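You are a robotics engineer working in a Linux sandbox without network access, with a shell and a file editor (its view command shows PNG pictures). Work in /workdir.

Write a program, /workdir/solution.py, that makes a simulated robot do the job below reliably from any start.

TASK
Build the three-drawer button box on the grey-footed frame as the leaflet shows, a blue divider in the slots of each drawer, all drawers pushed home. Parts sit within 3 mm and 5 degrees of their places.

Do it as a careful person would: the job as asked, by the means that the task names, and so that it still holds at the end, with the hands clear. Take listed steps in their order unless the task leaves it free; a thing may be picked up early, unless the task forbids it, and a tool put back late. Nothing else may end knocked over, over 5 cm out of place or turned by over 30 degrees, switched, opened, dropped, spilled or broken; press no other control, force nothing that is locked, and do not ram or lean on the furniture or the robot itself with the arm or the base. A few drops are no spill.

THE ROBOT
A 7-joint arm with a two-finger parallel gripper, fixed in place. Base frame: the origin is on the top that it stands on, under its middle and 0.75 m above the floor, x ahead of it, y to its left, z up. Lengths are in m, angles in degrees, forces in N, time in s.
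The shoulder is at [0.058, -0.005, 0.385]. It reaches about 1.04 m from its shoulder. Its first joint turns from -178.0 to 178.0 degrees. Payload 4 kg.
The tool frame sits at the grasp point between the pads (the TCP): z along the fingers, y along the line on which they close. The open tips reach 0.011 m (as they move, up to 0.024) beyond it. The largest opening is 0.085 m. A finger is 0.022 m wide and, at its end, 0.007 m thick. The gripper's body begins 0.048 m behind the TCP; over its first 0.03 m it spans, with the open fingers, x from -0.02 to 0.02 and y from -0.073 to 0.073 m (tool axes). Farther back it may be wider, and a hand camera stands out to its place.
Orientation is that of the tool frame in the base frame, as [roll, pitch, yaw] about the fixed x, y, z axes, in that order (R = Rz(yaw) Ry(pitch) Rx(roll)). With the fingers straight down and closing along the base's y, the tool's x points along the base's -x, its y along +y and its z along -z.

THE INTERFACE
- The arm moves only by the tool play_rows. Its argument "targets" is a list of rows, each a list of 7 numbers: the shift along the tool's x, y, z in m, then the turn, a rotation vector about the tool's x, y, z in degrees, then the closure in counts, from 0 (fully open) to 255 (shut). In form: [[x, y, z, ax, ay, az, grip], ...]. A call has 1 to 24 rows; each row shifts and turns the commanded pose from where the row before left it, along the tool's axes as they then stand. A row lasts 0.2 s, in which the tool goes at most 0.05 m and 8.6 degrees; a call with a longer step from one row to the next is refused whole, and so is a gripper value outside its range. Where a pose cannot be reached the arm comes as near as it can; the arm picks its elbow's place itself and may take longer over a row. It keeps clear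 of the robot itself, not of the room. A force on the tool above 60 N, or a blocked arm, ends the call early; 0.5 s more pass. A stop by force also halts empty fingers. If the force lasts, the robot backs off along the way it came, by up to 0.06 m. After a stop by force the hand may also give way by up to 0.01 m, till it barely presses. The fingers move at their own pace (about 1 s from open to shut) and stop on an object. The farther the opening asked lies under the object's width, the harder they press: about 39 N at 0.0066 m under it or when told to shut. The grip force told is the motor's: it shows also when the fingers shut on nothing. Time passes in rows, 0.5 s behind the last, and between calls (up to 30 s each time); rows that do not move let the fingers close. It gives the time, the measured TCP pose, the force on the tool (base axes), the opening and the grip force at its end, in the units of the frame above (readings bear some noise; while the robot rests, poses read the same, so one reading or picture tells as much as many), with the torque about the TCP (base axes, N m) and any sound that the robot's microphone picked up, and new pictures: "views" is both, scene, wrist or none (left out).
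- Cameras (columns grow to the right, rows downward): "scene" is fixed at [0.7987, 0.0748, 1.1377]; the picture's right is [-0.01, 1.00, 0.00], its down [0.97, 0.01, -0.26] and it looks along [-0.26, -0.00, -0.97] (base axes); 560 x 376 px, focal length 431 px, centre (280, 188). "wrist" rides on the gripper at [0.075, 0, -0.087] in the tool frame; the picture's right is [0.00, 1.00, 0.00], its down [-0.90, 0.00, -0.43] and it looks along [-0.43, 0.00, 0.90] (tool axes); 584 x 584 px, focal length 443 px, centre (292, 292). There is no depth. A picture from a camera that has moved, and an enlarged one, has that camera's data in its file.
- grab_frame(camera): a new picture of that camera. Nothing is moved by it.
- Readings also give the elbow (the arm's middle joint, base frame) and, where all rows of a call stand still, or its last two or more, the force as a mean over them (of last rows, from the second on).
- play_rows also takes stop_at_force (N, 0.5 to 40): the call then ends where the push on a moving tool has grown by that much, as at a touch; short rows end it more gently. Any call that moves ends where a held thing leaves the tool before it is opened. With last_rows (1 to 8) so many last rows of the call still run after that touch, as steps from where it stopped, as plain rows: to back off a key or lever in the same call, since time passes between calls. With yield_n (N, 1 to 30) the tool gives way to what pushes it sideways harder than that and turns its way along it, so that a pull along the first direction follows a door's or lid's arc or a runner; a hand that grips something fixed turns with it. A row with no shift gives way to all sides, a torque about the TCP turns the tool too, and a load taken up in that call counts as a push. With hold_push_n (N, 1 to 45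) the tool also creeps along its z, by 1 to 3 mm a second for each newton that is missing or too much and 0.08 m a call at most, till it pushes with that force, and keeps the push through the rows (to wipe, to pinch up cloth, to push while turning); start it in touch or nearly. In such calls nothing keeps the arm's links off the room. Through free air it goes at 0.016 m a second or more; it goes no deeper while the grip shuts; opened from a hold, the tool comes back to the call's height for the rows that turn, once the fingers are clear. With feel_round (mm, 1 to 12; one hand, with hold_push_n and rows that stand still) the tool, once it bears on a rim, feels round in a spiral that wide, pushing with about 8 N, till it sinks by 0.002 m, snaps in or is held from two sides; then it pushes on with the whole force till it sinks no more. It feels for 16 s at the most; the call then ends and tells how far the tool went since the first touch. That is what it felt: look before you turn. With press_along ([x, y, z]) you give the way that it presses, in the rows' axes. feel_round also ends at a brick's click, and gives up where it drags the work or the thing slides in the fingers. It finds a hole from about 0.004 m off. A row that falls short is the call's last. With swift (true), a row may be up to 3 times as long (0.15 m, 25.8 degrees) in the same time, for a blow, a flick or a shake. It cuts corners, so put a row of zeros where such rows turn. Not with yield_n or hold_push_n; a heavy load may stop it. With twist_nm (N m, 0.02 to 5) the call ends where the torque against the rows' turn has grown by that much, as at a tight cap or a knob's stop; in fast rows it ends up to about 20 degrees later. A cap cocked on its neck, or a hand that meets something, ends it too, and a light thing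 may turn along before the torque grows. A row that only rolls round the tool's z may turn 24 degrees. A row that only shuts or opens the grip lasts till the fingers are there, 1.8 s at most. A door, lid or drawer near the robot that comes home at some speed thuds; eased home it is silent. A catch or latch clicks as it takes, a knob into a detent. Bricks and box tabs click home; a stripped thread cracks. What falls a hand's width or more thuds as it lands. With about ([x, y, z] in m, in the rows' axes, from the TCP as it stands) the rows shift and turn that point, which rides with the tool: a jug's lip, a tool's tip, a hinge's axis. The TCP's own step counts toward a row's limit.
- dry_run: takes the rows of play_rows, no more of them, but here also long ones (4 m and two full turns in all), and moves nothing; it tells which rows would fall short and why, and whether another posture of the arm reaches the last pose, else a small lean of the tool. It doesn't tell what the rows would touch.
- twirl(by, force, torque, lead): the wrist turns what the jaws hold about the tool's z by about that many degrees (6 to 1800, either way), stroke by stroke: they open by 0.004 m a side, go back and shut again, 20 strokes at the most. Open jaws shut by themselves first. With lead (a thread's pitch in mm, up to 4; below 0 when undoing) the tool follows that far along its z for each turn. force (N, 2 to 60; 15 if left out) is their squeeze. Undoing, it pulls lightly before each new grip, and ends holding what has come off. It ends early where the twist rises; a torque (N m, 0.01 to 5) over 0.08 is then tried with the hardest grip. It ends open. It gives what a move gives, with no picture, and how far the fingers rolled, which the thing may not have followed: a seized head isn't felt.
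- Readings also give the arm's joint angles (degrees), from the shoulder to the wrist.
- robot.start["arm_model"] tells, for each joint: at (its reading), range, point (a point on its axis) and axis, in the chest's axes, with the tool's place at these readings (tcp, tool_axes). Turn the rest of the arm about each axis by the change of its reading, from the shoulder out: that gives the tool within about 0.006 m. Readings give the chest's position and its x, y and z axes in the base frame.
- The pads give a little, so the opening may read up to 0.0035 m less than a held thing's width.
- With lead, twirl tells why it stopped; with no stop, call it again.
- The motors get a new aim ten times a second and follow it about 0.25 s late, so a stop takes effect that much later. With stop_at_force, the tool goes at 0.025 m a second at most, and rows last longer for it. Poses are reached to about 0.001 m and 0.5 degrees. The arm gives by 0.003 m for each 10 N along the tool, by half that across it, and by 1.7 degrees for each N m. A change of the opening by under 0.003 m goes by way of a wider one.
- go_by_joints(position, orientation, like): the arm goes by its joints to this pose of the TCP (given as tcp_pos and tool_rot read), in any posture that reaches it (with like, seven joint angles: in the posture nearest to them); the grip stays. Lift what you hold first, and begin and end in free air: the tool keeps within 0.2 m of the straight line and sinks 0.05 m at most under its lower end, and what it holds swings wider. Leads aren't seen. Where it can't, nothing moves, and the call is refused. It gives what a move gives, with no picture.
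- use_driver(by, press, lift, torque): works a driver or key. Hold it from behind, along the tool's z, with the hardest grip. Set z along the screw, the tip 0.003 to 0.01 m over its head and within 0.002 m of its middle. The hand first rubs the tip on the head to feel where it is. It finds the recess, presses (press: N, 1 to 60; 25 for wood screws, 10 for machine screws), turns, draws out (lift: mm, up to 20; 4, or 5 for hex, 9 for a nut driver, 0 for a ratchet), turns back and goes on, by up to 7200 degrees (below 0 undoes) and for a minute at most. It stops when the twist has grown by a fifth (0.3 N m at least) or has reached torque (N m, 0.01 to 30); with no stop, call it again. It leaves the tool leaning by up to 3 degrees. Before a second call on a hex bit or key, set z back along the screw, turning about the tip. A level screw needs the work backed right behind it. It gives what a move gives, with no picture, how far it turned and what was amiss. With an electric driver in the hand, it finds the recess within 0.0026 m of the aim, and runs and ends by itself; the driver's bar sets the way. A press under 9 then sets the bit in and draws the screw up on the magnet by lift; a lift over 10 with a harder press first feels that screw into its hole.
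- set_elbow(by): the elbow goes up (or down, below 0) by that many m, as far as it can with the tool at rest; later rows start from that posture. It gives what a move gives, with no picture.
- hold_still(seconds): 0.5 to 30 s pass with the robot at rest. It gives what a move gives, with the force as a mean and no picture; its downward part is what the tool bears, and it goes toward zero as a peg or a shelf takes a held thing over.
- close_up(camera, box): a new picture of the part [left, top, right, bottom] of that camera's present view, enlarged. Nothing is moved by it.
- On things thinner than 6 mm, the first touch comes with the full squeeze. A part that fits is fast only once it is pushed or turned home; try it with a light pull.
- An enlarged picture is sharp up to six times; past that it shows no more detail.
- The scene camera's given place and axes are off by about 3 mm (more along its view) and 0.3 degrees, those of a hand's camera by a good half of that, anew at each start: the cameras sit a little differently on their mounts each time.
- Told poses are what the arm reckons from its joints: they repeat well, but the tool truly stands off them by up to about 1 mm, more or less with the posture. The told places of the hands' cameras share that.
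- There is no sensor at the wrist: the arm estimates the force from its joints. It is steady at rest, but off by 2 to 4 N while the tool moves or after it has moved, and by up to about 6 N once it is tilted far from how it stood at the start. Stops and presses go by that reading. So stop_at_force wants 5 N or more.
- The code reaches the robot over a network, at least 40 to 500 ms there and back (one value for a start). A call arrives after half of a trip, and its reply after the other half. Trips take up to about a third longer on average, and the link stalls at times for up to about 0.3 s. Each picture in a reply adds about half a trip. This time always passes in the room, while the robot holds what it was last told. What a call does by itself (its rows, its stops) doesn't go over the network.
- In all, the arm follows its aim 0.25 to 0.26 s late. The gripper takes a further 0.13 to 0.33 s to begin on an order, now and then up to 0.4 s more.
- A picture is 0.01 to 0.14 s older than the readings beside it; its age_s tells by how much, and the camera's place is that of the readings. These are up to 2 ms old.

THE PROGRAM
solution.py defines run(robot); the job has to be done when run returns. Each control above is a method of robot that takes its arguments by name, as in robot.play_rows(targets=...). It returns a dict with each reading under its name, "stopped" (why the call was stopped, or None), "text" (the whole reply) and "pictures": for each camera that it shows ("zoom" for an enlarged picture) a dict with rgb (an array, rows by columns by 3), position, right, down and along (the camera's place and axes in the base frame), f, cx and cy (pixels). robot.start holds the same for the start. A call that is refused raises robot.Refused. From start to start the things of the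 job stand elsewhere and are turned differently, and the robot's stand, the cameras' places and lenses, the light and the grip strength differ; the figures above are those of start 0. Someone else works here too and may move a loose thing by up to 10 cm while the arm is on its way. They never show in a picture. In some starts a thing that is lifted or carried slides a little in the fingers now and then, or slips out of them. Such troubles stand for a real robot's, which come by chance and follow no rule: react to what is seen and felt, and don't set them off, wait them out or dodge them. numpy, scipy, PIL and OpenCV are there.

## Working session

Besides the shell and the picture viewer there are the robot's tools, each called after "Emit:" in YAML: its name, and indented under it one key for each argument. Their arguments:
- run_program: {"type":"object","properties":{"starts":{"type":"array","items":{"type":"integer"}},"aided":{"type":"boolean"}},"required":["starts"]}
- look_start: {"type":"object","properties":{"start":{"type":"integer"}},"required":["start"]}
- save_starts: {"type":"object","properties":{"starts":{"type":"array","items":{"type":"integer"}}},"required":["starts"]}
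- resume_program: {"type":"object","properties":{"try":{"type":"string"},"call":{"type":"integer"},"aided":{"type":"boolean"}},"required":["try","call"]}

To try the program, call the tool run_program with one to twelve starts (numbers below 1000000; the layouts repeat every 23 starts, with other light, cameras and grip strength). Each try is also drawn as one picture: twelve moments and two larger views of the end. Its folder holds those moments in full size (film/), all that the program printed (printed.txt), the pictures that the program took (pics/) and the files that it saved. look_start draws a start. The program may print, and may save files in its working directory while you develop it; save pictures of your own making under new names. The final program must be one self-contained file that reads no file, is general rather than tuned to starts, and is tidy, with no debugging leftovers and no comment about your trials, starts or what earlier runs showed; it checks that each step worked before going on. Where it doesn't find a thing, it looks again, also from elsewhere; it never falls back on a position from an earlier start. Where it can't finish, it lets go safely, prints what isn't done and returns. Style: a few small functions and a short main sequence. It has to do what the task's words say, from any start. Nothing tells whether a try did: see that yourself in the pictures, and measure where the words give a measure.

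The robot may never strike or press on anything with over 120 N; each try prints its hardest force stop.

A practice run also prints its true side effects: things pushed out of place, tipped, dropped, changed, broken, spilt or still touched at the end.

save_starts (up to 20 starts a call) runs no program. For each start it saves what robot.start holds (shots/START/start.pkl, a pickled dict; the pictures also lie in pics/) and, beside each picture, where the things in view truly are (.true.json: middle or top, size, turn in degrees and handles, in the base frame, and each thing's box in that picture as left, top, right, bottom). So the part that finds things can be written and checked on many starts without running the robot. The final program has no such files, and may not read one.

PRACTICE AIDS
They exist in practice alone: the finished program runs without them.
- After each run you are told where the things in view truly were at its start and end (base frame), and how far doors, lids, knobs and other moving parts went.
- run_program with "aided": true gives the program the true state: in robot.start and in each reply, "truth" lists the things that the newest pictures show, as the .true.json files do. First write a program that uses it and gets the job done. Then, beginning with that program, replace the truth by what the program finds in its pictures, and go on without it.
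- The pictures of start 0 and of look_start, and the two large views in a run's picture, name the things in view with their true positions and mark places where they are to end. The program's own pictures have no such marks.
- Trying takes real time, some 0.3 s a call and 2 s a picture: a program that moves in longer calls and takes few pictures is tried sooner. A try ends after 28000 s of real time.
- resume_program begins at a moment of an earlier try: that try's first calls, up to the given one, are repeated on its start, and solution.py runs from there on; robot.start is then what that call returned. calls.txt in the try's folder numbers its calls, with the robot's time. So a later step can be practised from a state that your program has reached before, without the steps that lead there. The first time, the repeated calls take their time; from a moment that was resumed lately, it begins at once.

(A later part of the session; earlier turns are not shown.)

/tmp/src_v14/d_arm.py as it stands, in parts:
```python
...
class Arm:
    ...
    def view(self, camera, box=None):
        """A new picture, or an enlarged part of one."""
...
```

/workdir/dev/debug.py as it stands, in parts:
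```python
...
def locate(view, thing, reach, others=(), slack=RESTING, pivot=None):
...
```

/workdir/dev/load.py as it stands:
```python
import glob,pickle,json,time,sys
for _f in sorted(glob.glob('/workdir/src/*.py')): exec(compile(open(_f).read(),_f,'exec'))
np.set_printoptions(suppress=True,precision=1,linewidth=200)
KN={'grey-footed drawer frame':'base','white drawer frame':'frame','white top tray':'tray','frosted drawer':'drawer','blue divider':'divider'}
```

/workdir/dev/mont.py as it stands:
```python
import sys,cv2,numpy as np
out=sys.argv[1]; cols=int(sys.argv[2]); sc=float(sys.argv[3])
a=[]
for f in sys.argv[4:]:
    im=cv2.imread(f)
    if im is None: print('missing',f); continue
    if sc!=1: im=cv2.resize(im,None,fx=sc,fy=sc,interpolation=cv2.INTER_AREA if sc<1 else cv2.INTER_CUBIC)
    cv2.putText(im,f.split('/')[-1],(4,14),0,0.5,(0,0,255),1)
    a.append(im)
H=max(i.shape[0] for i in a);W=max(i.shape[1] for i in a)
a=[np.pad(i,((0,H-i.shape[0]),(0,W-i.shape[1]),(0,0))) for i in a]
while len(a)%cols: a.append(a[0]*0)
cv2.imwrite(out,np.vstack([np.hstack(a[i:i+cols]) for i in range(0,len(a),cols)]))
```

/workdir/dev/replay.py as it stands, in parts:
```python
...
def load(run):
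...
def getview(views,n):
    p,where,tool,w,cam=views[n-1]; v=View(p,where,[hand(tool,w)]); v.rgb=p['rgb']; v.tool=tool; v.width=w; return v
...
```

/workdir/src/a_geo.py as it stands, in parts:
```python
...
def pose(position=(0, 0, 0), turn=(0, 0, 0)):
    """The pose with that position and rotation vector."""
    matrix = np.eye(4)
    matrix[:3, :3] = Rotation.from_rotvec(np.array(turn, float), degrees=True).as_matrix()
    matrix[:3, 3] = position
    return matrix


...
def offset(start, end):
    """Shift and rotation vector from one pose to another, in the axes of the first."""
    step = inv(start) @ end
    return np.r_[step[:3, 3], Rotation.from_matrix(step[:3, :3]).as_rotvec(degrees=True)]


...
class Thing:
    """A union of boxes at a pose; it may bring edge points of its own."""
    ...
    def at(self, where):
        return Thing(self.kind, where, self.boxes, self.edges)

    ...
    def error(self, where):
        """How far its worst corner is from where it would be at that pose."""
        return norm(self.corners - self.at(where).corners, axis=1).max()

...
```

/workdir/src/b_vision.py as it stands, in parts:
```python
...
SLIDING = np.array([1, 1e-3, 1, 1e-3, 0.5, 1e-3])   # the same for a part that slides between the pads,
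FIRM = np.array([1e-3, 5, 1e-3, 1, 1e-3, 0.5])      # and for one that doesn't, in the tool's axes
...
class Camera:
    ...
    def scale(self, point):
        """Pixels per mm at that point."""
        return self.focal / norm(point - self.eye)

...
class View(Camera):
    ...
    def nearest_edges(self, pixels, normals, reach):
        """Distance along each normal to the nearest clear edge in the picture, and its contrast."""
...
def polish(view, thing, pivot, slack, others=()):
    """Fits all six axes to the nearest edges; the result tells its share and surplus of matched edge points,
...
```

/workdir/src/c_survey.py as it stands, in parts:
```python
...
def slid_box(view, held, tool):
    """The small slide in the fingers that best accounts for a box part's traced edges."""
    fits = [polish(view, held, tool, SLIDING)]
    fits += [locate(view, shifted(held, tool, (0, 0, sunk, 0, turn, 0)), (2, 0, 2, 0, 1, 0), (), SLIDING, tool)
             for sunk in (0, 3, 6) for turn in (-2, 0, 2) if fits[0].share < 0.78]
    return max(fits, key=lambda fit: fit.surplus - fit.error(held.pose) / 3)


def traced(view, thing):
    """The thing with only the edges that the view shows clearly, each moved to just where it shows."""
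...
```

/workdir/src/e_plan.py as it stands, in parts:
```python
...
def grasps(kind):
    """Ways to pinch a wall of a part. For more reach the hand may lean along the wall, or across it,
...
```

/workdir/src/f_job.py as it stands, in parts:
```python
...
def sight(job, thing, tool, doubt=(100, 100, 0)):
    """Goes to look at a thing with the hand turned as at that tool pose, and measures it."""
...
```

```bash
cd /workdir; cut -c1-200 runs/015_start2/printed.txt | head -150
```

```text
[   0.0 c0] survey {'drawer': 3, 'divider': 3, 'frame': 2, 'tray': 1, 0: 1}
[   0.0 c0] park (0, 25)
[  10.0 c3]    v1 find_leaflet leaflet share 1.00 n 162 d [-0.8 -4.8  0.8] [0.14, 0.12, -0.63] [352.7 291.5   3.1] yaw 59.39 tilt 0.21,-28.52
[  10.0 c4]    v2 identify tray share 0.91 n 414 [ 215.6 -311.2    2.1] yaw -156.97 tilt 0.33,-0.07
[  10.0 c5]    v3 identify frame share 0.98 n 401 [ 377.5 -180.6    1.5] yaw -67.07 tilt 0.01,-0.21
[  10.0 c5]    v3 identify frame share 0.98 n 401 [ 377.5 -180.6    1.5] yaw -67.07 tilt 0.01,-0.21
[  10.0 c6]    v4 identify 0 share 0.97 n 529 [517.5 -47.4   9.1] yaw -133.66 tilt 0.09,-0.18
[  10.0 c6]    v4 identify 0 share 0.97 n 529 [517.5 -47.4   9.1] yaw -133.66 tilt 0.09,-0.18
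[  10.0 c7]    v5 identify drawer share 0.95 n 456 [461.  209.9  -0.7] yaw 142.99 tilt 0.43,0.19
[  10.0 c8]    v6 identify drawer share 0.95 n 472 [742.8 202.4   0.2] yaw 60.54 tilt 0.30,0.28
[  10.0 c9]    v7 identify frame share 0.96 n 314 [301.3   1.6   1.1] yaw -40.82 tilt -0.23,-0.17
[  10.0 c9]    v7 identify frame share 0.96 n 314 [301.3   1.6   1.1] yaw -40.82 tilt -0.23,-0.17
[  10.0 c10]    v8 identify drawer share 0.98 n 482 [628.7  62.    0.4] yaw 49.21 tilt -0.06,0.40
[  10.0 c11]    v9 identify divider share 0.80 n 217 [570.4 281.3   6. ] yaw -135.06 tilt -0.15,-0.03
[  10.0 c11]    v9 identify divider share 0.78 n 217 [627.1 337.6   5.9] yaw -135.06 tilt -0.05,-0.01
[  10.0 c11]    v9 identify divider share 0.80 n 217 [598.8 309.5   6. ] yaw -135.06 tilt -0.15,-0.02
[  10.0 c11] fetch drawer [461.  209.9] at [ 37.  -56.5  44. ] lean 0 roll 0 joints [-17.6 -10.8  -0.4 113.2  -0.8  52.6   1.9]
[  36.2 c14]    v10 sight drawer share 0.91 n 370 d [ 2.8 -3.1 -0. ] [-0.04, -0.43, 0.18] [460.6 214.   -0. ] yaw 143.17 tilt 0.43,-0.04
[  40.9 c16]    ease 35 left [ 0.   0.5 -0.3] [ 0.  -0.   0.2] F [-0.3, 0.7, -0.1]
[  43.2 c18]    v11 fetch drawer share 0.88 n 142 d [0.  0.5 0. ] [-0.28, 0.0, -0.68] [460.3 213.1   0.2] yaw 143.58 tilt 0.43,0.27
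[  44.9 c19] insert drawer pull 30 misses 0 squint 0.5 w 2.8 joints [ 27.5  52.9 -11.   96.3  15.8  32.7 -84.7]
[  50.7 c21]    v12 in_hand drawer share 0.82 n 114 d [0.  0.1 0. ] [0.22, 0.0, 0.08]  
[  50.7 c21]    v12 sight base share 0.91 n 159 d [-2.  -2.8 -0.4] [-0.14, -0.04, 0.12] [516.9 -44.    7.6] yaw -133.54 tilt 0.04,-0.14
[  54.6 c23]    v13 in_hand drawer share 0.89 n 114 d [-0.  0.  0.] [0.06, -0.0, 0.02]  
[  68.8 c28]    ease 61 left [ 0.5  0.8 -1.8] [-0.2 -0.  -0.2] F [-2.6, 1.6, 3.6]
[  69.8 c29]    ease 2 left [ 0.4  0.4 -1.6] [ 0.3  0.2 -0.1] F [-4.4, -0.5, 7.7]
[  70.7 c30]    v14 in_hand drawer share 0.86 n 114 d [-0. -0. -0.] [0.07, 0.0, -0.11]  
[  70.7 c30]    insert error drawer 1.6 [0.6 1.  0.7] [ 0.3 -0.2  0. ]
[  70.7 c30] let_go joints [-21.8  51.  -24.6 116.9  53.8  24.    0.2] ideal [ -3.7  47.5   0.  117.3   0.   15.2  49.5]
[  76.3 c33]    v15 sight drawer share 0.78 n 308 d [ 0.4  0.2 -0.2] [-0.13, 0.15, -0.35] [516.3 -44.9  12.1] yaw -133.88 tilt 0.06,-0.01
[  76.3 c33]    v15 refresh base share 0.94 n 298 d [0.8 1.  0.4] [-0.04, -0.23, -0.36] [517.1 -45.3   8. ] yaw -133.90 tilt 0.27,-0.17
[  76.3 c33]    check error drawer 0.6 [0.3 0.1 0.1] [0.2 0.2 0. ]
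[  76.3 c33] fetch divider [627.1 337.6] at [ 0.  0. 41.] lean 0 roll 0 joints [-27.5  49.8 -36.  102.7  41.7  41.9  14.5]
[  84.0 c36]    v16 sight divider share 0.97 n 150 d [-2.6 -3.4  0.2] [-0.02, 0.02, 0.36] [626.5 341.9   6.2] yaw -134.70 tilt -0.02,-0.02
[  88.8 c38]    ease 35 left [-0.1 -0.   0.3] [ 0.  -0.1 -0.1] F [-1.4, -0.3, 1.3]
[  91.2 c40]    v17 fetch divider share 0.96 n 119 d [0.  0.4 0. ] [0.2, 0.0, -0.27] [626.7 342.    6.4] yaw -134.53 tilt -0.20,-0.02
[  92.8 c41] insert divider pull 0 misses 0 squint 0.4 w 2.8 joints [ 25.9  69.7 -13.8  51.7  15.1  60.  -83.3]
[  98.6 c43]    v18 in_hand divider share 0.90 n 122 d [-0. -0.  0.] [0.23, -0.0, -0.02]  [165.5 544.5 196. ]
[  98.6 c43]    v18 sight drawer share 0.81 n 259 d [-1.  -1.4 -0.1] [-0.17, 0.09, 0.01] [516.  -43.2  12. ] yaw -133.87 tilt -0.03,-0.18
[ 102.0 c45]    v19 in_hand divider share 0.96 n 119 d [-0. -0.  0.] [-0.36, -0.0, -0.0]  [165.5 544.5 196. ]
[ 102.0 c45]    v19 refresh drawer share 0.88 n 206 d [ 0.  -0.1 -0.1] [-0.08, -0.0, 0.01] [515.9 -43.2  11.9] yaw -133.86 tilt -0.02,-0.25
[ 112.7 c50]    ease 47 left [-0.6 -0.1 -1.7] [-0.1 -0.1  0.1] F [-2.1, -1.5, 4.6]
[ 113.7 c51]    ease 2 left [-0.7 -0.1 -1.6] [-0.1 -0.1  0.1] F [-1.6, -1.5, 6.7]
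[ 114.6 c52]    v20 in_hand divider share 0.94 n 82 d [0. 0. 0.] [0.36, 0.0, -0.1]  [195.5 545.5 231. ]
[ 114.6 c52]    insert error divider 1.8 [-0.9  1.2  0.6] [0.1 0.5 0.2]
[ 114.6 c52] let_go joints [-13.7  51.9 -12.3 103.7  21.8  26.6 -57.7] ideal [ -4.8  51.    0.  103.8   0.   25.2 -39.3]
[ 120.6 c55]    v21 sight divider share 0.99 n 110 d [ -8.9  -3.1 -16.5] [0.0, 0.0, -0.25] [521.4 -34.6  -0.9] yaw -133.96 tilt -0.53,-0.12
[ 120.6 c55]    v21 refresh drawer share 0.78 n 255 d [-0.8 -0.5  0.2] [-0.17, 0.39, -0.21] [516.1 -42.3  12.1] yaw -134.08 tilt -0.42,-0.42
[ 120.6 c55]    check error divider 18.7 [ -9.1  -1.5 -16.1] [0.3 0.1 0.1]
Step 2: the divider is not in its place
[ 123.0 c57] fetch divider [521.4 -34.6] at [ 0.  0. 48.] lean 0 roll 0 joints [-29.4  36.6 -17.7 112.9  18.7  33.7 -45. ]
[ 130.0 c60]    v22 sight divider share 1.00 n 99 d [13.5 -1.2  1.9] [0.0, -0.03, 0.08] [511.1 -43.5   0.9] yaw -133.88 tilt -0.50,-0.12
[ 135.3 c62]    ease 46 left [-0.1  0.2 -0.6] [0.2 0.2 0.2] F [-0.5, 1.3, 1.8]
[ 137.6 c64]    v23 fetch divider share 0.85 n 72 d [ 0.   0.4 -0. ] [-0.0, 0.0, -0.29] [512.3 -42.5   0.9] yaw -133.81 tilt -0.50,-0.11
[ 139.3 c65] insert divider pull 0 misses 1 squint 0.4 w 2.8 joints [-14.8  50.  -13.2 105.   21.2  27.3 -56.9]
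[ 143.0 c67]    v24 in_hand divider share 0.96 n 119 d [  4.    0.1 -14. ] [0.01, -0.33, -0.03] SLID [153.5 556.5 181. ]
[ 143.0 c67]    v24 sight drawer share 0.86 n 219 d [4.4 0.7 0.4] [0.13, -0.11, 0.15] [513.5 -45.9  12.5] yaw -133.92 tilt -0.31,-0.29
[ 146.4 c69]    v25 in_hand divider share 0.96 n 119 d [-0. -0.  0.] [0.05, -0.0, 0.01]  [153.5 556.5 182. ]
[ 146.4 c69]    v25 refresh drawer share 0.87 n 206 d [-0.  0. -1.] [-0.01, -0.05, -0.05] [513.6 -45.9  11.5] yaw -133.97 tilt -0.26,-0.30
[ 157.0 c74]    ease 47 left [-0.7  1.  -1.2] [0.2 0.  0.3] F [-0.7, 0.4, 4.8]
[ 158.1 c75]    ease 2 left [-0.5  1.  -1.2] [ 0.  -0.1 -0.1] F [0.0, -0.8, 6.8]
[ 159.0 c76]    v26 in_hand divider share 0.95 n 80 d [ 0. -0.  0.] [0.19, 0.0, -0.09]  [182.5 556.5   nan]
[ 159.0 c76]    insert error divider 1.8 [0.1 1.8 0.2] [ 0.1  0.2 -0.1]
[ 159.0 c76] let_go joints [-13.5  52.3 -11.3 104.8  21.   24.9 -57.2] ideal [ -5.1  51.5   0.  104.8   0.   23.6 -39.4]
[ 164.8 c79]    v27 sight divider share 1.00 n 75 d [ 0.8 -1.2 -1.4] [0.01, 0.01, -0.04] [513.3 -47.   13.3] yaw -134.13 tilt -0.46,-0.23
[ 164.8 c79]    v27 refresh drawer share 0.58 n 118 d [0.1 1.4 0.4] [-0.03, -0.12, 0.12] [514.5 -47.   11.9] yaw -133.85 tilt -0.14,-0.32
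[ 164.8 c79]    check error divider 1.7 [ 0.9  0.6 -1.2] [ 0.1  0.2 -0.2]
[ 164.8 c79] fetch frame [ 375.9 -175.6] at [58.  0. 40.] lean 0 roll 0 joints [ -5.1  50.  -13.4  90.7  15.8  40.7 -60.1]
[ 171.2 c82]    v28 sight frame share 0.98 n 331 d [1.6 0.5 1.2] [0.07, 0.02, 0.22] [ 376.9 -176.9    0. ] yaw -66.88 tilt -0.43,-0.20
[ 176.6 c84]    ease 48 left [-0.8  0.1 -0.6] [-0.2 -0.1  0.2] F [-0.8, 1.3, 1.1]
[ 178.9 c86]    v29 fetch frame share 0.99 n 111 d [0.  0.2 0. ] [0.0, -0.0, -0.15] [ 376.8 -177.3    0.2] yaw -66.55 tilt -0.50,-0.20
[ 180.6 c87] insert frame pull 0 misses 0 squint 0.2 w 3.9 joints [-52.6  52.1 -26.7 112.5  48.8  27.9  13.1]
[ 185.7 c89]    v30 in_hand frame share 0.93 n 109 d [-0. -0. -0.] [0.1, 0.0, -0.1]  
[ 185.7 c89]    v30 sight base share 0.97 n 268 d [-0.4  0.4 -0.9] [-0.13, 0.02, -0.19] [514.8 -47.3   7.4] yaw -133.93 tilt 0.27,-0.34
[ 189.3 c91]    v31 in_hand frame share 0.99 n 109 d [-0.   0.1 -0. ] [-0.07, 0.0, 0.0]  
[ 189.3 c91]    v31 refresh base share 0.85 n 149 d [-0.6 -0.   0.4] [0.41, 0.19, -0.13] [515.2 -46.9   7.8] yaw -134.06 tilt 0.08,0.08
[ 195.4 c95]    ease 15 left [-0.4  0.5 -0.6] [-0.1  0.2  0. ] F [-1.6, -2.0, 4.3]
[ 196.3 c96]    v32 in_hand frame share 0.79 n 109 d [0. 0. 0.] [0.19, -0.0, 0.04]  
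[ 196.3 c96]    insert error frame 0.9 [-0.2  0.4 -0. ] [-0.2  0.4 -0. ]
[ 196.3 c96] let_go joints [-21.5  44.5 -13.5 110.6  20.9  27.2 -51.3] ideal [-11.4  43.4   0.  110.8   0.   25.7 -32.9]
[ 202.6 c99]    v33 sight frame share 0.86 n 335 d [ 0.1 -0.5  0.3] [-0.09, -0.22, 0.04] [515.2 -46.6  58.1] yaw -134.05 tilt -0.11,-0.21
[ 202.6 c99]    check error frame 0.8 [-0.1 -0.1  0.3] [-0.3  0.2  0. ]
[ 202.6 c99] fetch drawer [627.5  68. ] at [ 37.  -56.5  44. ] lean 0 roll 0 joints [-18.6  35.6 -17.8 101.7  14.7  44.8 -50.8]
[ 210.5 c102]    v34 sight drawer share 0.78 n 406 d [-1.8 -2.7 -0.5] [-0.4, 0.58, -0.37] [628.4  64.9   0.1] yaw 49.39 tilt -0.11,0.21
[ 215.7 c104]    ease 46 left [ 0.  -1.  -0.6] [ 0.  -0.1  0.2] F [-0.4, -0.3, 0.4]
[ 217.9 c106]    v35 fetch drawer share 0.79 n 111 d [-0.   0.4 -0. ] [-0.2, -0.0, 0.09] [628.2  64.1  -0.5] yaw 49.51 tilt -0.61,-0.11
[ 219.5 c107] insert drawer pull 30 misses 0 squint 0.4 w 2.8 joints [ -8.9  71.2 -35.5  58.3  38.7  61.5  23.7]
[ 228.7 c110]    v36 in_hand drawer share 0.95 n 106 d [-0.  -0.1 -0. ] [0.25, 0.0, 0.01]  
[ 228.7 c110]    v36 sight frame share 0.84 n 244 d [-1.6  1.1  0.1] [0.26, 0.04, 0.07] [517.1 -46.3  58.2] yaw -133.98 tilt -0.15,0.05
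[ 232.1 c112]    v37 in_hand drawer share 0.81 n 107 d [-0.  0. -0.] [-0.03, 0.0, 0.0]  
[ 232.1 c112]    v37 refresh frame share 0.89 n 89 d [-0.8  0.4 -1.6] [0.05, 0.11, -0.03] [517.9 -46.   56.7] yaw -134.01 tilt -0.26,0.11
[ 246.3 c117]    ease 61 left [ 0.3 -0.6 -2.1] [-0.1  0.4  0.1] F [-4.2, 2.2, 3.0]
[ 247.4 c118]    ease 2 left [ 0.2 -0.5 -2.1] [-0.   0.4  0.1] F [-5.4, 3.2, 7.3]
[ 248.2 c119]    v38 in_hand drawer share 0.51 n 62 d [0. 0. 0.] [0.1, -0.0, 0.2]  
Step 4: the drawer has moved in the fingers
[ 251.1 c120] set_down [628.4  64.9   0.1] yaw 49.39 tilt -0.11,0.21
[ 262.8 c123]    ease 46 left [-0.5 -0.  -0.8] [-0.   0.3  0.2] F [-1.1, 0.7, 0.6]
[ 262.8 c123] let_go joints [ -7.8  72.4 -32.7  58.3  37.2  58.7  24.8] ideal [ 5.6 68.2  0.  58.4  0.  53.8 44.1]
[ 264.1 c124] fetch drawer [628.4  64.9] at [ 37.  -56.5  44. ] lean 0 roll 0 joints [ -7.8  72.4 -32.7  58.4  37.2  58.7  24.8]
[ 270.0 c127]    v39 sight drawer share 0.77 n 405 d [ 0.3 -0.3 -0.2] [-0.21, 0.09, 0.47] [628.8  64.9  -0. ] yaw 49.86 tilt -0.20,-0.01
[ 274.7 c129]    ease 35 left [0.3 0.4 0.2] [-0.1 -0.   0.1] F [0.3, 1.8, 2.2]
[ 277.0 c131]    v40 fetch drawer share 0.51 n 101 d [0.  0.5 0. ] [0.17, 0.0, -0.36] [629.7  64.6  -0.1] yaw 50.26 tilt -0.40,0.07
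[ 278.7 c132] insert drawer pull 30 misses 1 squint 0.5 w 2.8 joints [ -7.9  70.6 -33.1  58.8  36.9  60.1  25. ]
[ 287.9 c135]    v41 in_hand drawer share 0.00 n 39 d [-0.  -0.1 -0. ] [0.09, -0.0, 0.24]  
Step 4: the drawer has moved in the fingers
[ 289.1 c136] set_down [628.8  64.9  -0. ] yaw 49.86 tilt -0.20,-0.01
[ 300.6 c139]    ease 47 left [-0.3 -0.3 -0.5] [-0.1  0.3  0. ] F [-0.7, 0.0, 2.7]
[ 300.6 c139] let_go joints [ -7.3  72.1 -31.5  58.7  36.4  58.1  24.6] ideal [ 5.8 68.2  0.  58.7  0.  53.4 43.7]
[ 301.9 c140] fetch drawer [628.8  64.9] at [ 37.  -56.5  44. ] lean 0 roll 0 joints [ -7.7  72.1 -31.7  59.2  36.4  57.4  24.7]
[ 307.7 c143]    v42 sight drawer share 0.77 n 406 d [-0.3  0.6  0.1] [-0.12, 0.09, -0.31] [628.2  65.1   0. ] yaw 49.55 tilt -0.29,-0.13
[ 312.9 c145]    ease 47 left [0.5 0.7 0.6] [ 0.1  0.  -0. ] F [-1.9, 1.6, 0.5]
[ 315.2 c147]    v43 fetch drawer share 0.95 n 98 d [0.  0.5 0. ] [0.09, -0.0, -0.25] [628.2  64.9   0.2] yaw 49.75 tilt -0.29,-0.00
[ 316.9 c148] insert drawer pull 30 misses 1 squint 0.5 w 2.8 joints [ -7.9  70.2 -32.6  59.4  36.5  59.5  24.5]
[ 326.1 c151]    v44 in_hand drawer share 0.97 n 94 d [-0.  -0.1 -0. ] [0.05, 0.0, 0.06]  
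[ 326.1 c151]    v44 sight frame share 0.91 n 301 d [0.9 1.2 1.3] [-0.15, -0.03, 0.66] [518.1 -47.5  57.9] yaw -133.35 tilt -0.23,-0.04
[ 329.9 c153]    v45 in_hand drawer share 0.90 n 94 d [-0.  0. -0.] [-0.01, 0.0, -0.03]  
[ 329.9 c153]    v45 refresh frame share 0.88 n 88 d [-0.9  0.3 -1.4] [0.09, 0.1, -0.04] [519.  -47.   56.5] yaw -133.39 tilt -0.34,0.05
[ 344.1 c158]    ease 61 left [ 0.9 -0.3 -2.6] [ 0.1 -0.  -0.1] F [-4.5, 0.9, 3.7]
[ 345.4 c159]    ease 3 left [ 0.8 -0.3 -2.5] [ 0.2 -0.  -0.1] F [-7.1, 1.5, 9.4]
[ 346.2 c160]    v46 in_hand drawer share 0.46 n 53 d [ 0.8  0.  -1.4] [0.09, 0.48, 0.15] SLID 
Step 4: the drawer has moved in the fingers
[ 349.1 c161] set_down [628.2  65.1   0. ] yaw 49.55 tilt -0.29,-0.13
[ 360.8 c164]    ease 47 left [-0.6 -0.8 -0.9] [-0.3  0.   0.3] F [-1.1, -1.0, 1.3]
[ 360.8 c164] let_go joints [ -6.8  71.6 -29.8  59.1  34.3  57.3  25.8] ideal [ 5.7 68.1  0.  59.   0.  53.2 43.9]
[ 362.1 c165] fetch drawer [628.2  65.1] at [ 37.  -56.5  44. ] lean 0 roll 0 joints [ -6.7  71.5 -29.6  59.4  34.5  56.9  25.5]
[ 367.9 c168]    v47 sight drawer share 0.78 n 406 d [ 0.2  0.1 -0.2] [-0.05, -0.02, 0.13] [628.2  65.3  -0.2] yaw 49.68 tilt -0.27,-0.18
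[ 372.5 c170]    ease 35 left [-0.5 -0.  -0. ] [-0.4  0.   0.3] F [-1.1, 0.4, -0.2]
[ 374.8 c172]    v48 fetch drawer share 0.77 n 103 d [0.  0.4 0. ] [0.01, -0.0, -0.17] [628.   64.8  -0.1] yaw 50.17 tilt -0.27,0.11
[ 376.5 c173] insert drawer pull 30 misses 2 squint 0.4 w 2.8 joints [ -7.   69.9 -30.4  59.1  33.7  59.1  26.6]
[ 385.6 c176]    v49 in_hand drawer share 0.97 n 102 d [-0. -0. -0.] [0.29, 0.0, 0.02]  
[ 385.6 c176]    v49 sight frame share 0.90 n 284 d [1.2 0.3 1.3] [-0.11, -0.12, 0.21] [518.4 -48.1  57.9] yaw -133.18 tilt -0.22,-0.06
[ 389.4 c178]    v50 in_hand drawer share 0.88 n 102 d [-0.  0. -0.] [-0.02, 0.0, -0.02]  
[ 389.4 c178]    v50 refresh frame share 0.85 n 88 d [-1.   0.4 -1.1] [0.07, 0.06, 0.02] [519.3 -47.6  56.8] yaw -133.16 tilt -0.28,0.02
[ 403.7 c183]    STOP stopped in row 20: the force on the tool changed by as much  [-1.9, 0.9, 1.6] [0.4513, -0.0363, 0.1057] [-0.2, 40.4, 7.7, 117.3, -13.6, 23.2, -114.8]
[ 403.7 c183]    ease 60 left [ 0.7 -0.8 -2.1] [-0.1 -0.1 -0.1] F [-1.9, 0.9, 1.6]
[ 404.8 c184]    ease 2 left [ 0.5 -0.9 -1.8] [-0.1  0.  -0.1] F [-3.5, 1.5, 5.1]
[ 405.6 c185]    v51 in_hand drawer share 0.51 n 48 d [-0.3 -0.   0.3] [0.39, -0.2, -0.0] SLID 
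Step 4: the drawer has moved in the fingers
[ 408.5 c186] set_down [628.2  65.3  -0.2] yaw 49.68 tilt -0.27,-0.18
[ 420.0 c189]    ease 46 left [-1.  -0.2 -1.4] [-0.2 -0.1 -0. ] F [-1.8, -0.1, 1.3]
[ 420.0 c189] let_go joints [ -5.4  70.7 -26.2  59.3  30.6  56.   27.4] ideal [ 5.8 67.9  0.  59.1  0.  52.9 43.7]
[ 421.3 c190] fetch drawer [628.2  65.3] at [ 37.  -56.5  44. ] lean 0 roll 0 joints [ -5.4  70.7 -26.2  59.3  30.6  55.9  27.4]
[ 427.5 c193]    v52 sight drawer share 0.77 n 405 d [ 1.  -0.   0.1] [-0.04, 0.0, -0.06] [628.9  66.1  -0.1] yaw 49.62 tilt -0.28,-0.22
[ 432.2 c195]    ease 35 left [0.4 0.5 0. ] [ 0.1  0.  -0.2] F [-0.5, -0.5, 1.6]
[ 434.5 c197]    v53 fetch drawer share 0.85 n 100 d [0.  0.6 0. ] [0.44, -0.0, -0.4] [628.7  65.9   0.4] yaw 49.90 tilt -0.28,0.25
[ 436.2 c198] insert drawer pull 30 misses 3 squint 0.6 w 2.8 joints [ -5.8  69.1 -27.3  59.3  30.9  58.   27.2]
[ 445.5 c201]    v54 in_hand drawer share 0.98 n 98 d [-0.  -0.1 -0. ] [-0.0, 0.0, 0.03]  
[ 445.5 c201]    v54 sight frame share 0.96 n 283 d [ 1.4 -0.   1. ] [-0.12, -0.11, 0.12] [518.3 -48.6  57.8] yaw -133.05 tilt -0.17,-0.10
[ 449.4 c203]    v55 in_hand drawer share 0.82 n 98 d [-0.  0. -0.] [-0.0, 0.0, -0.05]  
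[ 449.4 c203]    v55 refresh frame share 0.83 n 87 d [-0.7  0.1 -0.9] [0.07, 0.06, -0.07] [518.8 -48.2  56.9] yaw -133.11 tilt -0.22,-0.04
```

```bash
cd /workdir && R=runs/015_start2; python3 dev/mont.py /tmp/m104.png 3 0.7 $R/v035.jpg $R/v037.jpg $R/v038.jpg $R/v040.jpg $R/v041.jpg $R/v021.jpg && echo ok
```

```text
ok
```

View /tmp/m104.png

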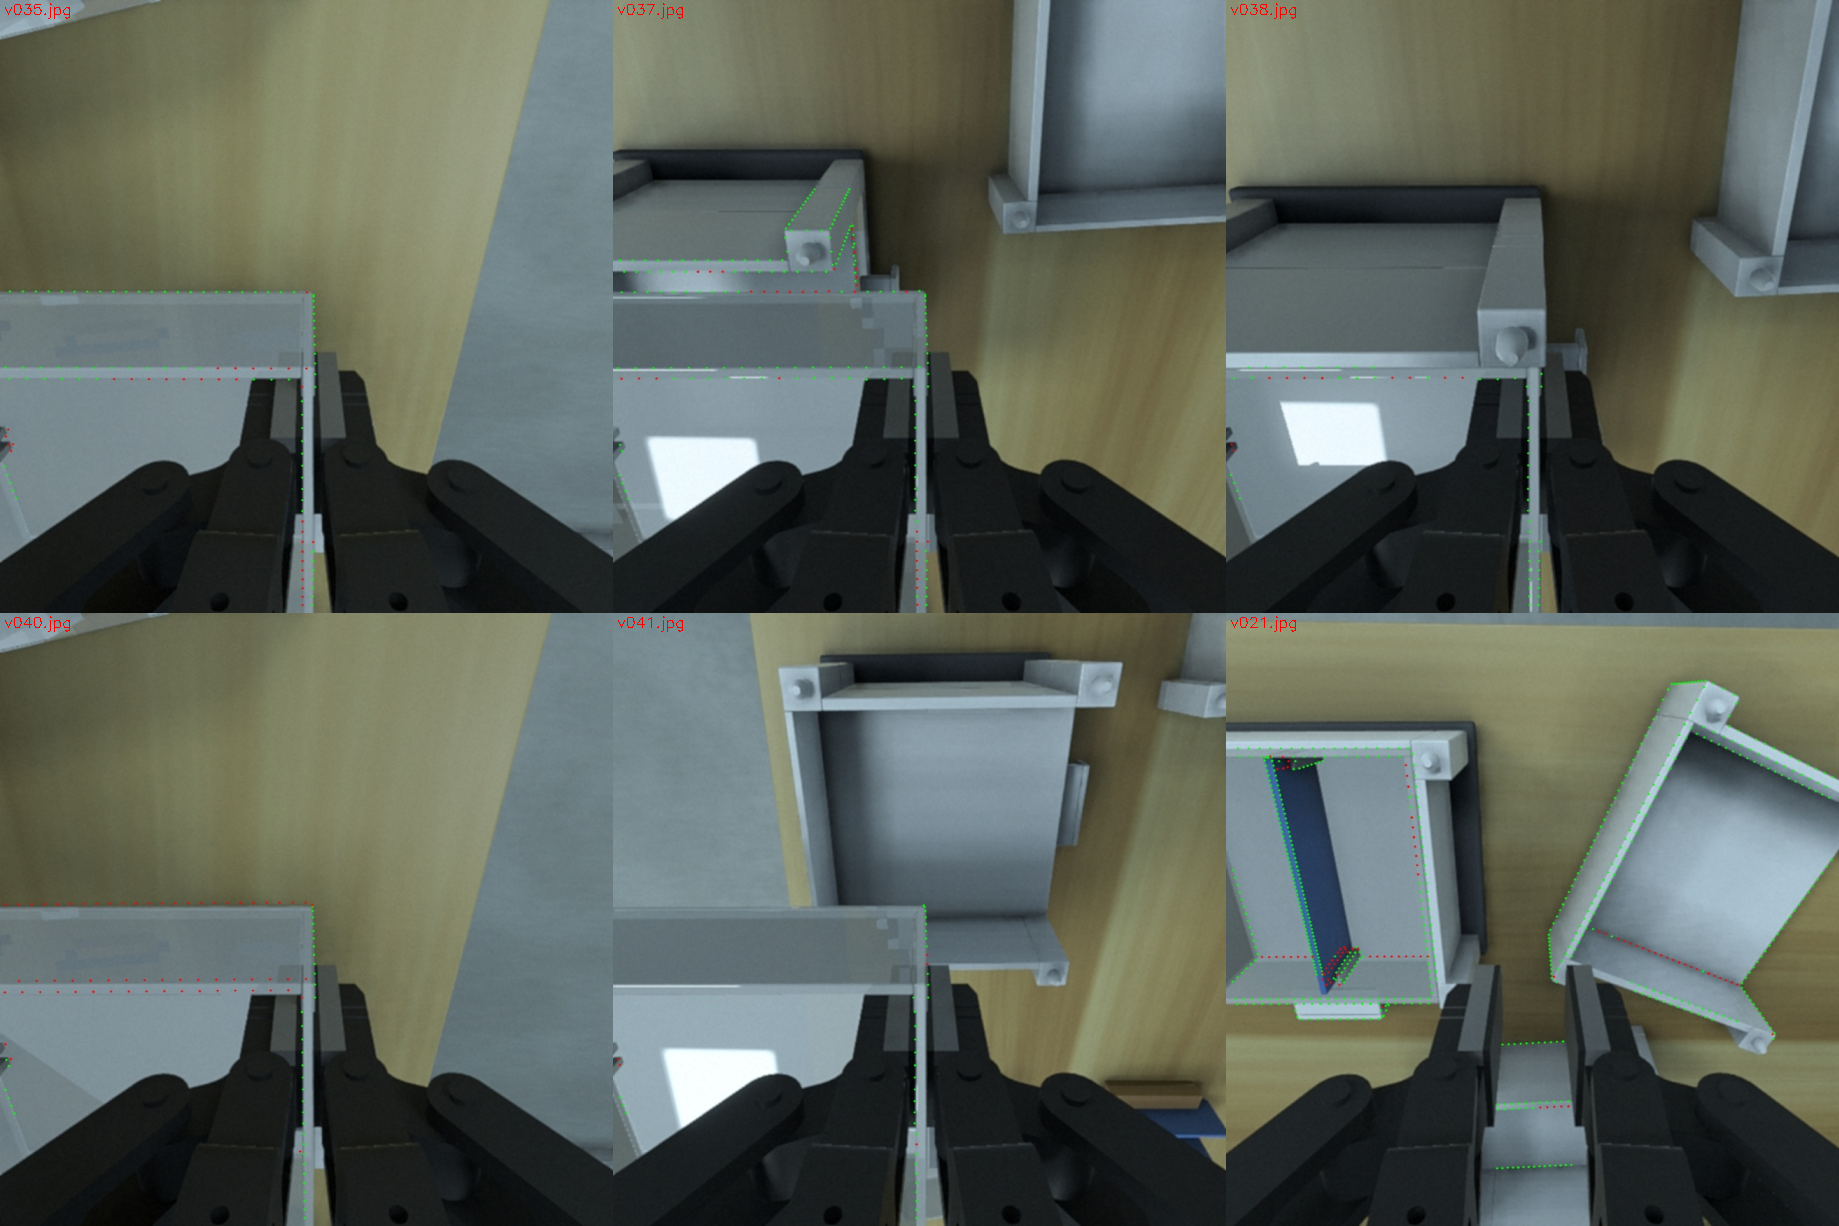

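```bash
cd /workdir && cat > /tmp/t_trace2.py <<'E'
exec(open('/workdir/dev/replay.py').read())
GR=np.array([0.6,5,0.7,1,0.2,0.5])
def agree(view, thing, tool, others):
    pixels, normals, motion = view.sight(thing, tool, others)
    rate = np.einsum('ni,nij->nj', normals, motion)
    telling = norm(rate * SLIDING, axis=1) > 0.1 * view.scale(thing.middle)
    miss, contrast = view.nearest_edges(pixels, normals, 2.5)
    return [round(np.mean(((abs(miss)<t)&(contrast>0.012))[telling]),2) for t in (0.7,1.0,1.5)], telling.sum()
def test(views,kind,at,lean,ref,others,hosts={}):
    v=getview(views,ref)
    c=[g for g in grasps(kind) if norm(g.closed[:3,3]-at)<0.6 and g.roll==0 and abs(np.degrees(np.arcsin(g.closed[2,0]))-lean)<1]
    fits=[(locate(v,Thing(kind,v.tool@inv(g.closed)),(1.5,4,0,0,0,0),(),GR,v.tool),g) for g in c]
    fit,g=max(fits,key=lambda p:p[0].surplus)
    tr=traced(v,fit); grip=inv(v.tool)@fit.pose
    print(kind,'ref',ref,'share',round(fit.share,2),'traced',len(tr.edges[0]), offset(inv(g.closed),grip))
    for n in others:
        w=getview(views,n); h=tr.at(w.tool@grip)
        oth=[Thing('frame',h.pose@pose((0,1,-4)))] if n in hosts else []
        firm=polish(w,h,w.tool,FIRM,oth); p=polish(w,firm,w.tool,SLIDING,oth)
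        print('   ',n,'unmoved',agree(w,firm,w.tool,oth),'polished %.2f'%p.share,'err %.1f'%p.error(firm.pose),'searched %.2f'%slid_box(w,firm,w.tool).share)
start,log,views=load('014_start0')
test(views,'drawer',(-37,-56.5,44),0,19,[19,20,21,37,38,39,40,41,42],{21,42})
test(views,'frame',(-58,-3.6,42),15,50,[50,51,52,53,54,55])
start,log,views=load('015_start2')
test(views,'drawer',(37,-56.5,44),0,11,[12,13,14],{14})
test(views,'frame',(58,0,40),0,29,[30,31,32])
for r in (35,43,48,53): test(views,'drawer',(37,-56.5,44),0,r,[r+1,r+2,r+3],{r+3})
test(views,'drawer',(37,-56.5,44),0,40,[41,36,44,49,54])
E
python3 /tmp/t_trace2.py
```

```text
drawer ref 19 share 0.89 traced 173 [-1.1 -1.7 -0.5 -0.2  0.   0.2]
    19 unmoved ([np.float64(1.0), np.float64(1.0), np.float64(1.0)], np.int64(57)) polished 1.00 err 0.0 searched 1.00
    20 unmoved ([np.float64(0.75), np.float64(0.86), np.float64(0.93)], np.int64(57)) polished 0.96 err 0.2 searched 0.96
    21 unmoved ([np.float64(0.63), np.float64(0.75), np.float64(0.95)], np.int64(57)) polished 0.95 err 0.2 searched 0.95
    37 unmoved ([np.float64(0.16), np.float64(0.28), np.float64(0.4)], np.int64(57)) polished 0.47 err 0.9 searched 0.51
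    38 unmoved ([np.float64(0.21), np.float64(0.3), np.float64(0.39)], np.int64(57)) polished 0.40 err 0.2 searched 0.54
    39 unmoved ([np.float64(0.18), np.float64(0.25), np.float64(0.37)], np.int64(57)) polished 0.35 err 0.3 searched 0.64
    40 unmoved ([np.float64(0.09), np.float64(0.12), np.float64(0.26)], np.int64(57)) polished 0.33 err 0.7 searched 0.68
    41 unmoved ([np.float64(0.12), np.float64(0.16), np.float64(0.21)], np.int64(57)) polished 0.19 err 0.3 searched 0.54
    42 unmoved ([np.float64(0.07), np.float64(0.16), np.float64(0.21)], np.int64(57)) polished 0.44 err 0.9 searched 0.59
frame ref 50 share 0.87 traced 110 [ 1.7 -0.3 -0.9 -0.  -0.1 -0. ]
    50 unmoved ([np.float64(1.0), np.float64(1.0), np.float64(1.0)], np.int64(70)) polished 1.00 err 0.0 searched 1.00
    51 unmoved ([np.float64(0.76), np.float64(0.81), np.float64(0.89)], np.int64(70)) polished 0.97 err 1.4 searched 0.97
    52 unmoved ([np.float64(0.77), np.float64(0.83), np.float64(0.9)], np.int64(70)) polished 0.96 err 1.3 searched 0.96
    53 unmoved ([np.float64(0.93), np.float64(1.0), np.float64(1.0)], np.int64(70)) polished 1.00 err 0.5 searched 1.00
    54 unmoved ([np.float64(0.64), np.float64(0.7), np.float64(0.76)], np.int64(70)) polished 0.77 err 0.9 searched 0.89
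    55 unmoved ([np.float64(0.74), np.float64(0.81), np.float64(0.93)], np.int64(70)) polished 0.94 err 1.4 searched 0.94
drawer ref 11 share 0.85 traced 126 [-0.6  0.2 -0.2  0.4 -0.1  0.4]
    12 unmoved ([np.float64(0.52), np.float64(0.64), np.float64(0.77)], np.int64(73)) polished 0.77 err 0.3 searched 0.82
    13 unmoved ([np.float64(0.75), np.float64(0.85), np.float64(0.92)], np.int64(73)) polished 0.92 err 0.1 searched 0.92
    14 unmoved ([np.float64(0.75), np.float64(0.82), np.float64(0.88)], np.int64(73)) polished 0.86 err 0.1 searched 0.86
frame ref 29 share 0.99 traced 110 [ 0.3 -0.9 -0.6 -0.1 -0.   0.2]
    30 unmoved ([np.float64(0.89), np.float64(0.91), np.float64(0.97)], np.int64(70)) polished 0.94 err 0.2 searched 0.94
    31 unmoved ([np.float64(0.97), np.float64(1.0), np.float64(1.0)], np.int64(70)) polished 0.99 err 0.1 searched 0.99
    32 unmoved ([np.float64(0.66), np.float64(0.71), np.float64(0.81)], np.int64(70)) polished 0.77 err 0.1 searched 0.79
drawer ref 35 share 0.93 traced 100 [-0.4 -0.4 -0.1  0.1  0.2  0.1]
    36 unmoved ([np.float64(0.93), np.float64(0.98), np.float64(0.98)], np.int64(61)) polished 0.92 err 0.3 searched 0.92
    37 unmoved ([np.float64(0.78), np.float64(0.83), np.float64(0.86)], np.int64(63)) polished 0.81 err 0.4 searched 0.81
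    38 unmoved ([np.float64(0.32), np.float64(0.55), np.float64(0.77)], np.int64(22)) polished 0.82 err 0.2 searched 0.48
drawer ref 43 share 0.92 traced 100 [ 0.  -0.4  0.1  0.3  0.2  0.2]
    44 unmoved ([np.float64(0.9), np.float64(0.98), np.float64(0.98)], np.int64(61)) polished 0.98 err 0.1 searched 0.98
    45 unmoved ([np.float64(0.87), np.float64(0.93), np.float64(0.98)], np.int64(61)) polished 0.90 err 0.1 searched 0.90
    46 unmoved ([np.float64(0.32), np.float64(0.32), np.float64(0.55)], np.int64(22)) polished 0.41 err 0.2 searched 0.46
drawer ref 48 share 0.92 traced 103 [-0.7 -0.5 -0.3  0.1  0.2  0.1]
    49 unmoved ([np.float64(0.94), np.float64(0.98), np.float64(0.98)], np.int64(65)) polished 0.98 err 0.1 searched 0.98
    50 unmoved ([np.float64(0.83), np.float64(0.88), np.float64(0.91)], np.int64(65)) polished 0.88 err 0.1 searched 0.88
    51 unmoved ([np.float64(0.29), np.float64(0.42), np.float64(0.5)], np.int64(24)) polished 0.46 err 1.0 searched 0.51
drawer ref 53 share 0.95 traced 100 [-0.4 -0.5 -0.1  0.3  0.2  0.3]
    54 unmoved ([np.float64(0.86), np.float64(0.98), np.float64(1.0)], np.int64(65)) polished 0.97 err 0.4 searched 0.97
    55 unmoved ([np.float64(0.75), np.float64(0.89), np.float64(0.98)], np.int64(65)) polished 0.83 err 0.3 searched 0.83
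    56 unmoved ([np.float64(0.23), np.float64(0.45), np.float64(0.64)], np.int64(22)) polished 0.50 err 0.8 searched 0.42
drawer ref 40 share 0.85 traced 87 [-1.  -0.5  0.1  0.1  0.1  0.2]
    41 unmoved ([np.float64(0.72), np.float64(0.96), np.float64(1.0)], np.int64(50)) polished 0.96 err 0.2 searched 0.96
    36 unmoved ([np.float64(0.35), np.float64(0.47), np.float64(0.65)], np.int64(51)) polished 0.78 err 0.5 searched 0.78
    44 unmoved ([np.float64(0.34), np.float64(0.34), np.float64(0.44)], np.int64(50)) polished 0.92 err 1.0 searched 0.92
    49 unmoved ([np.float64(0.45), np.float64(0.51), np.float64(0.84)], np.int64(51)) polished 0.80 err 0.3 searched 0.80
    54 unmoved ([np.float64(0.49), np.float64(0.51), np.float64(0.57)], np.int64(51)) polished 0.51 err 0.1 searched 0.92
```

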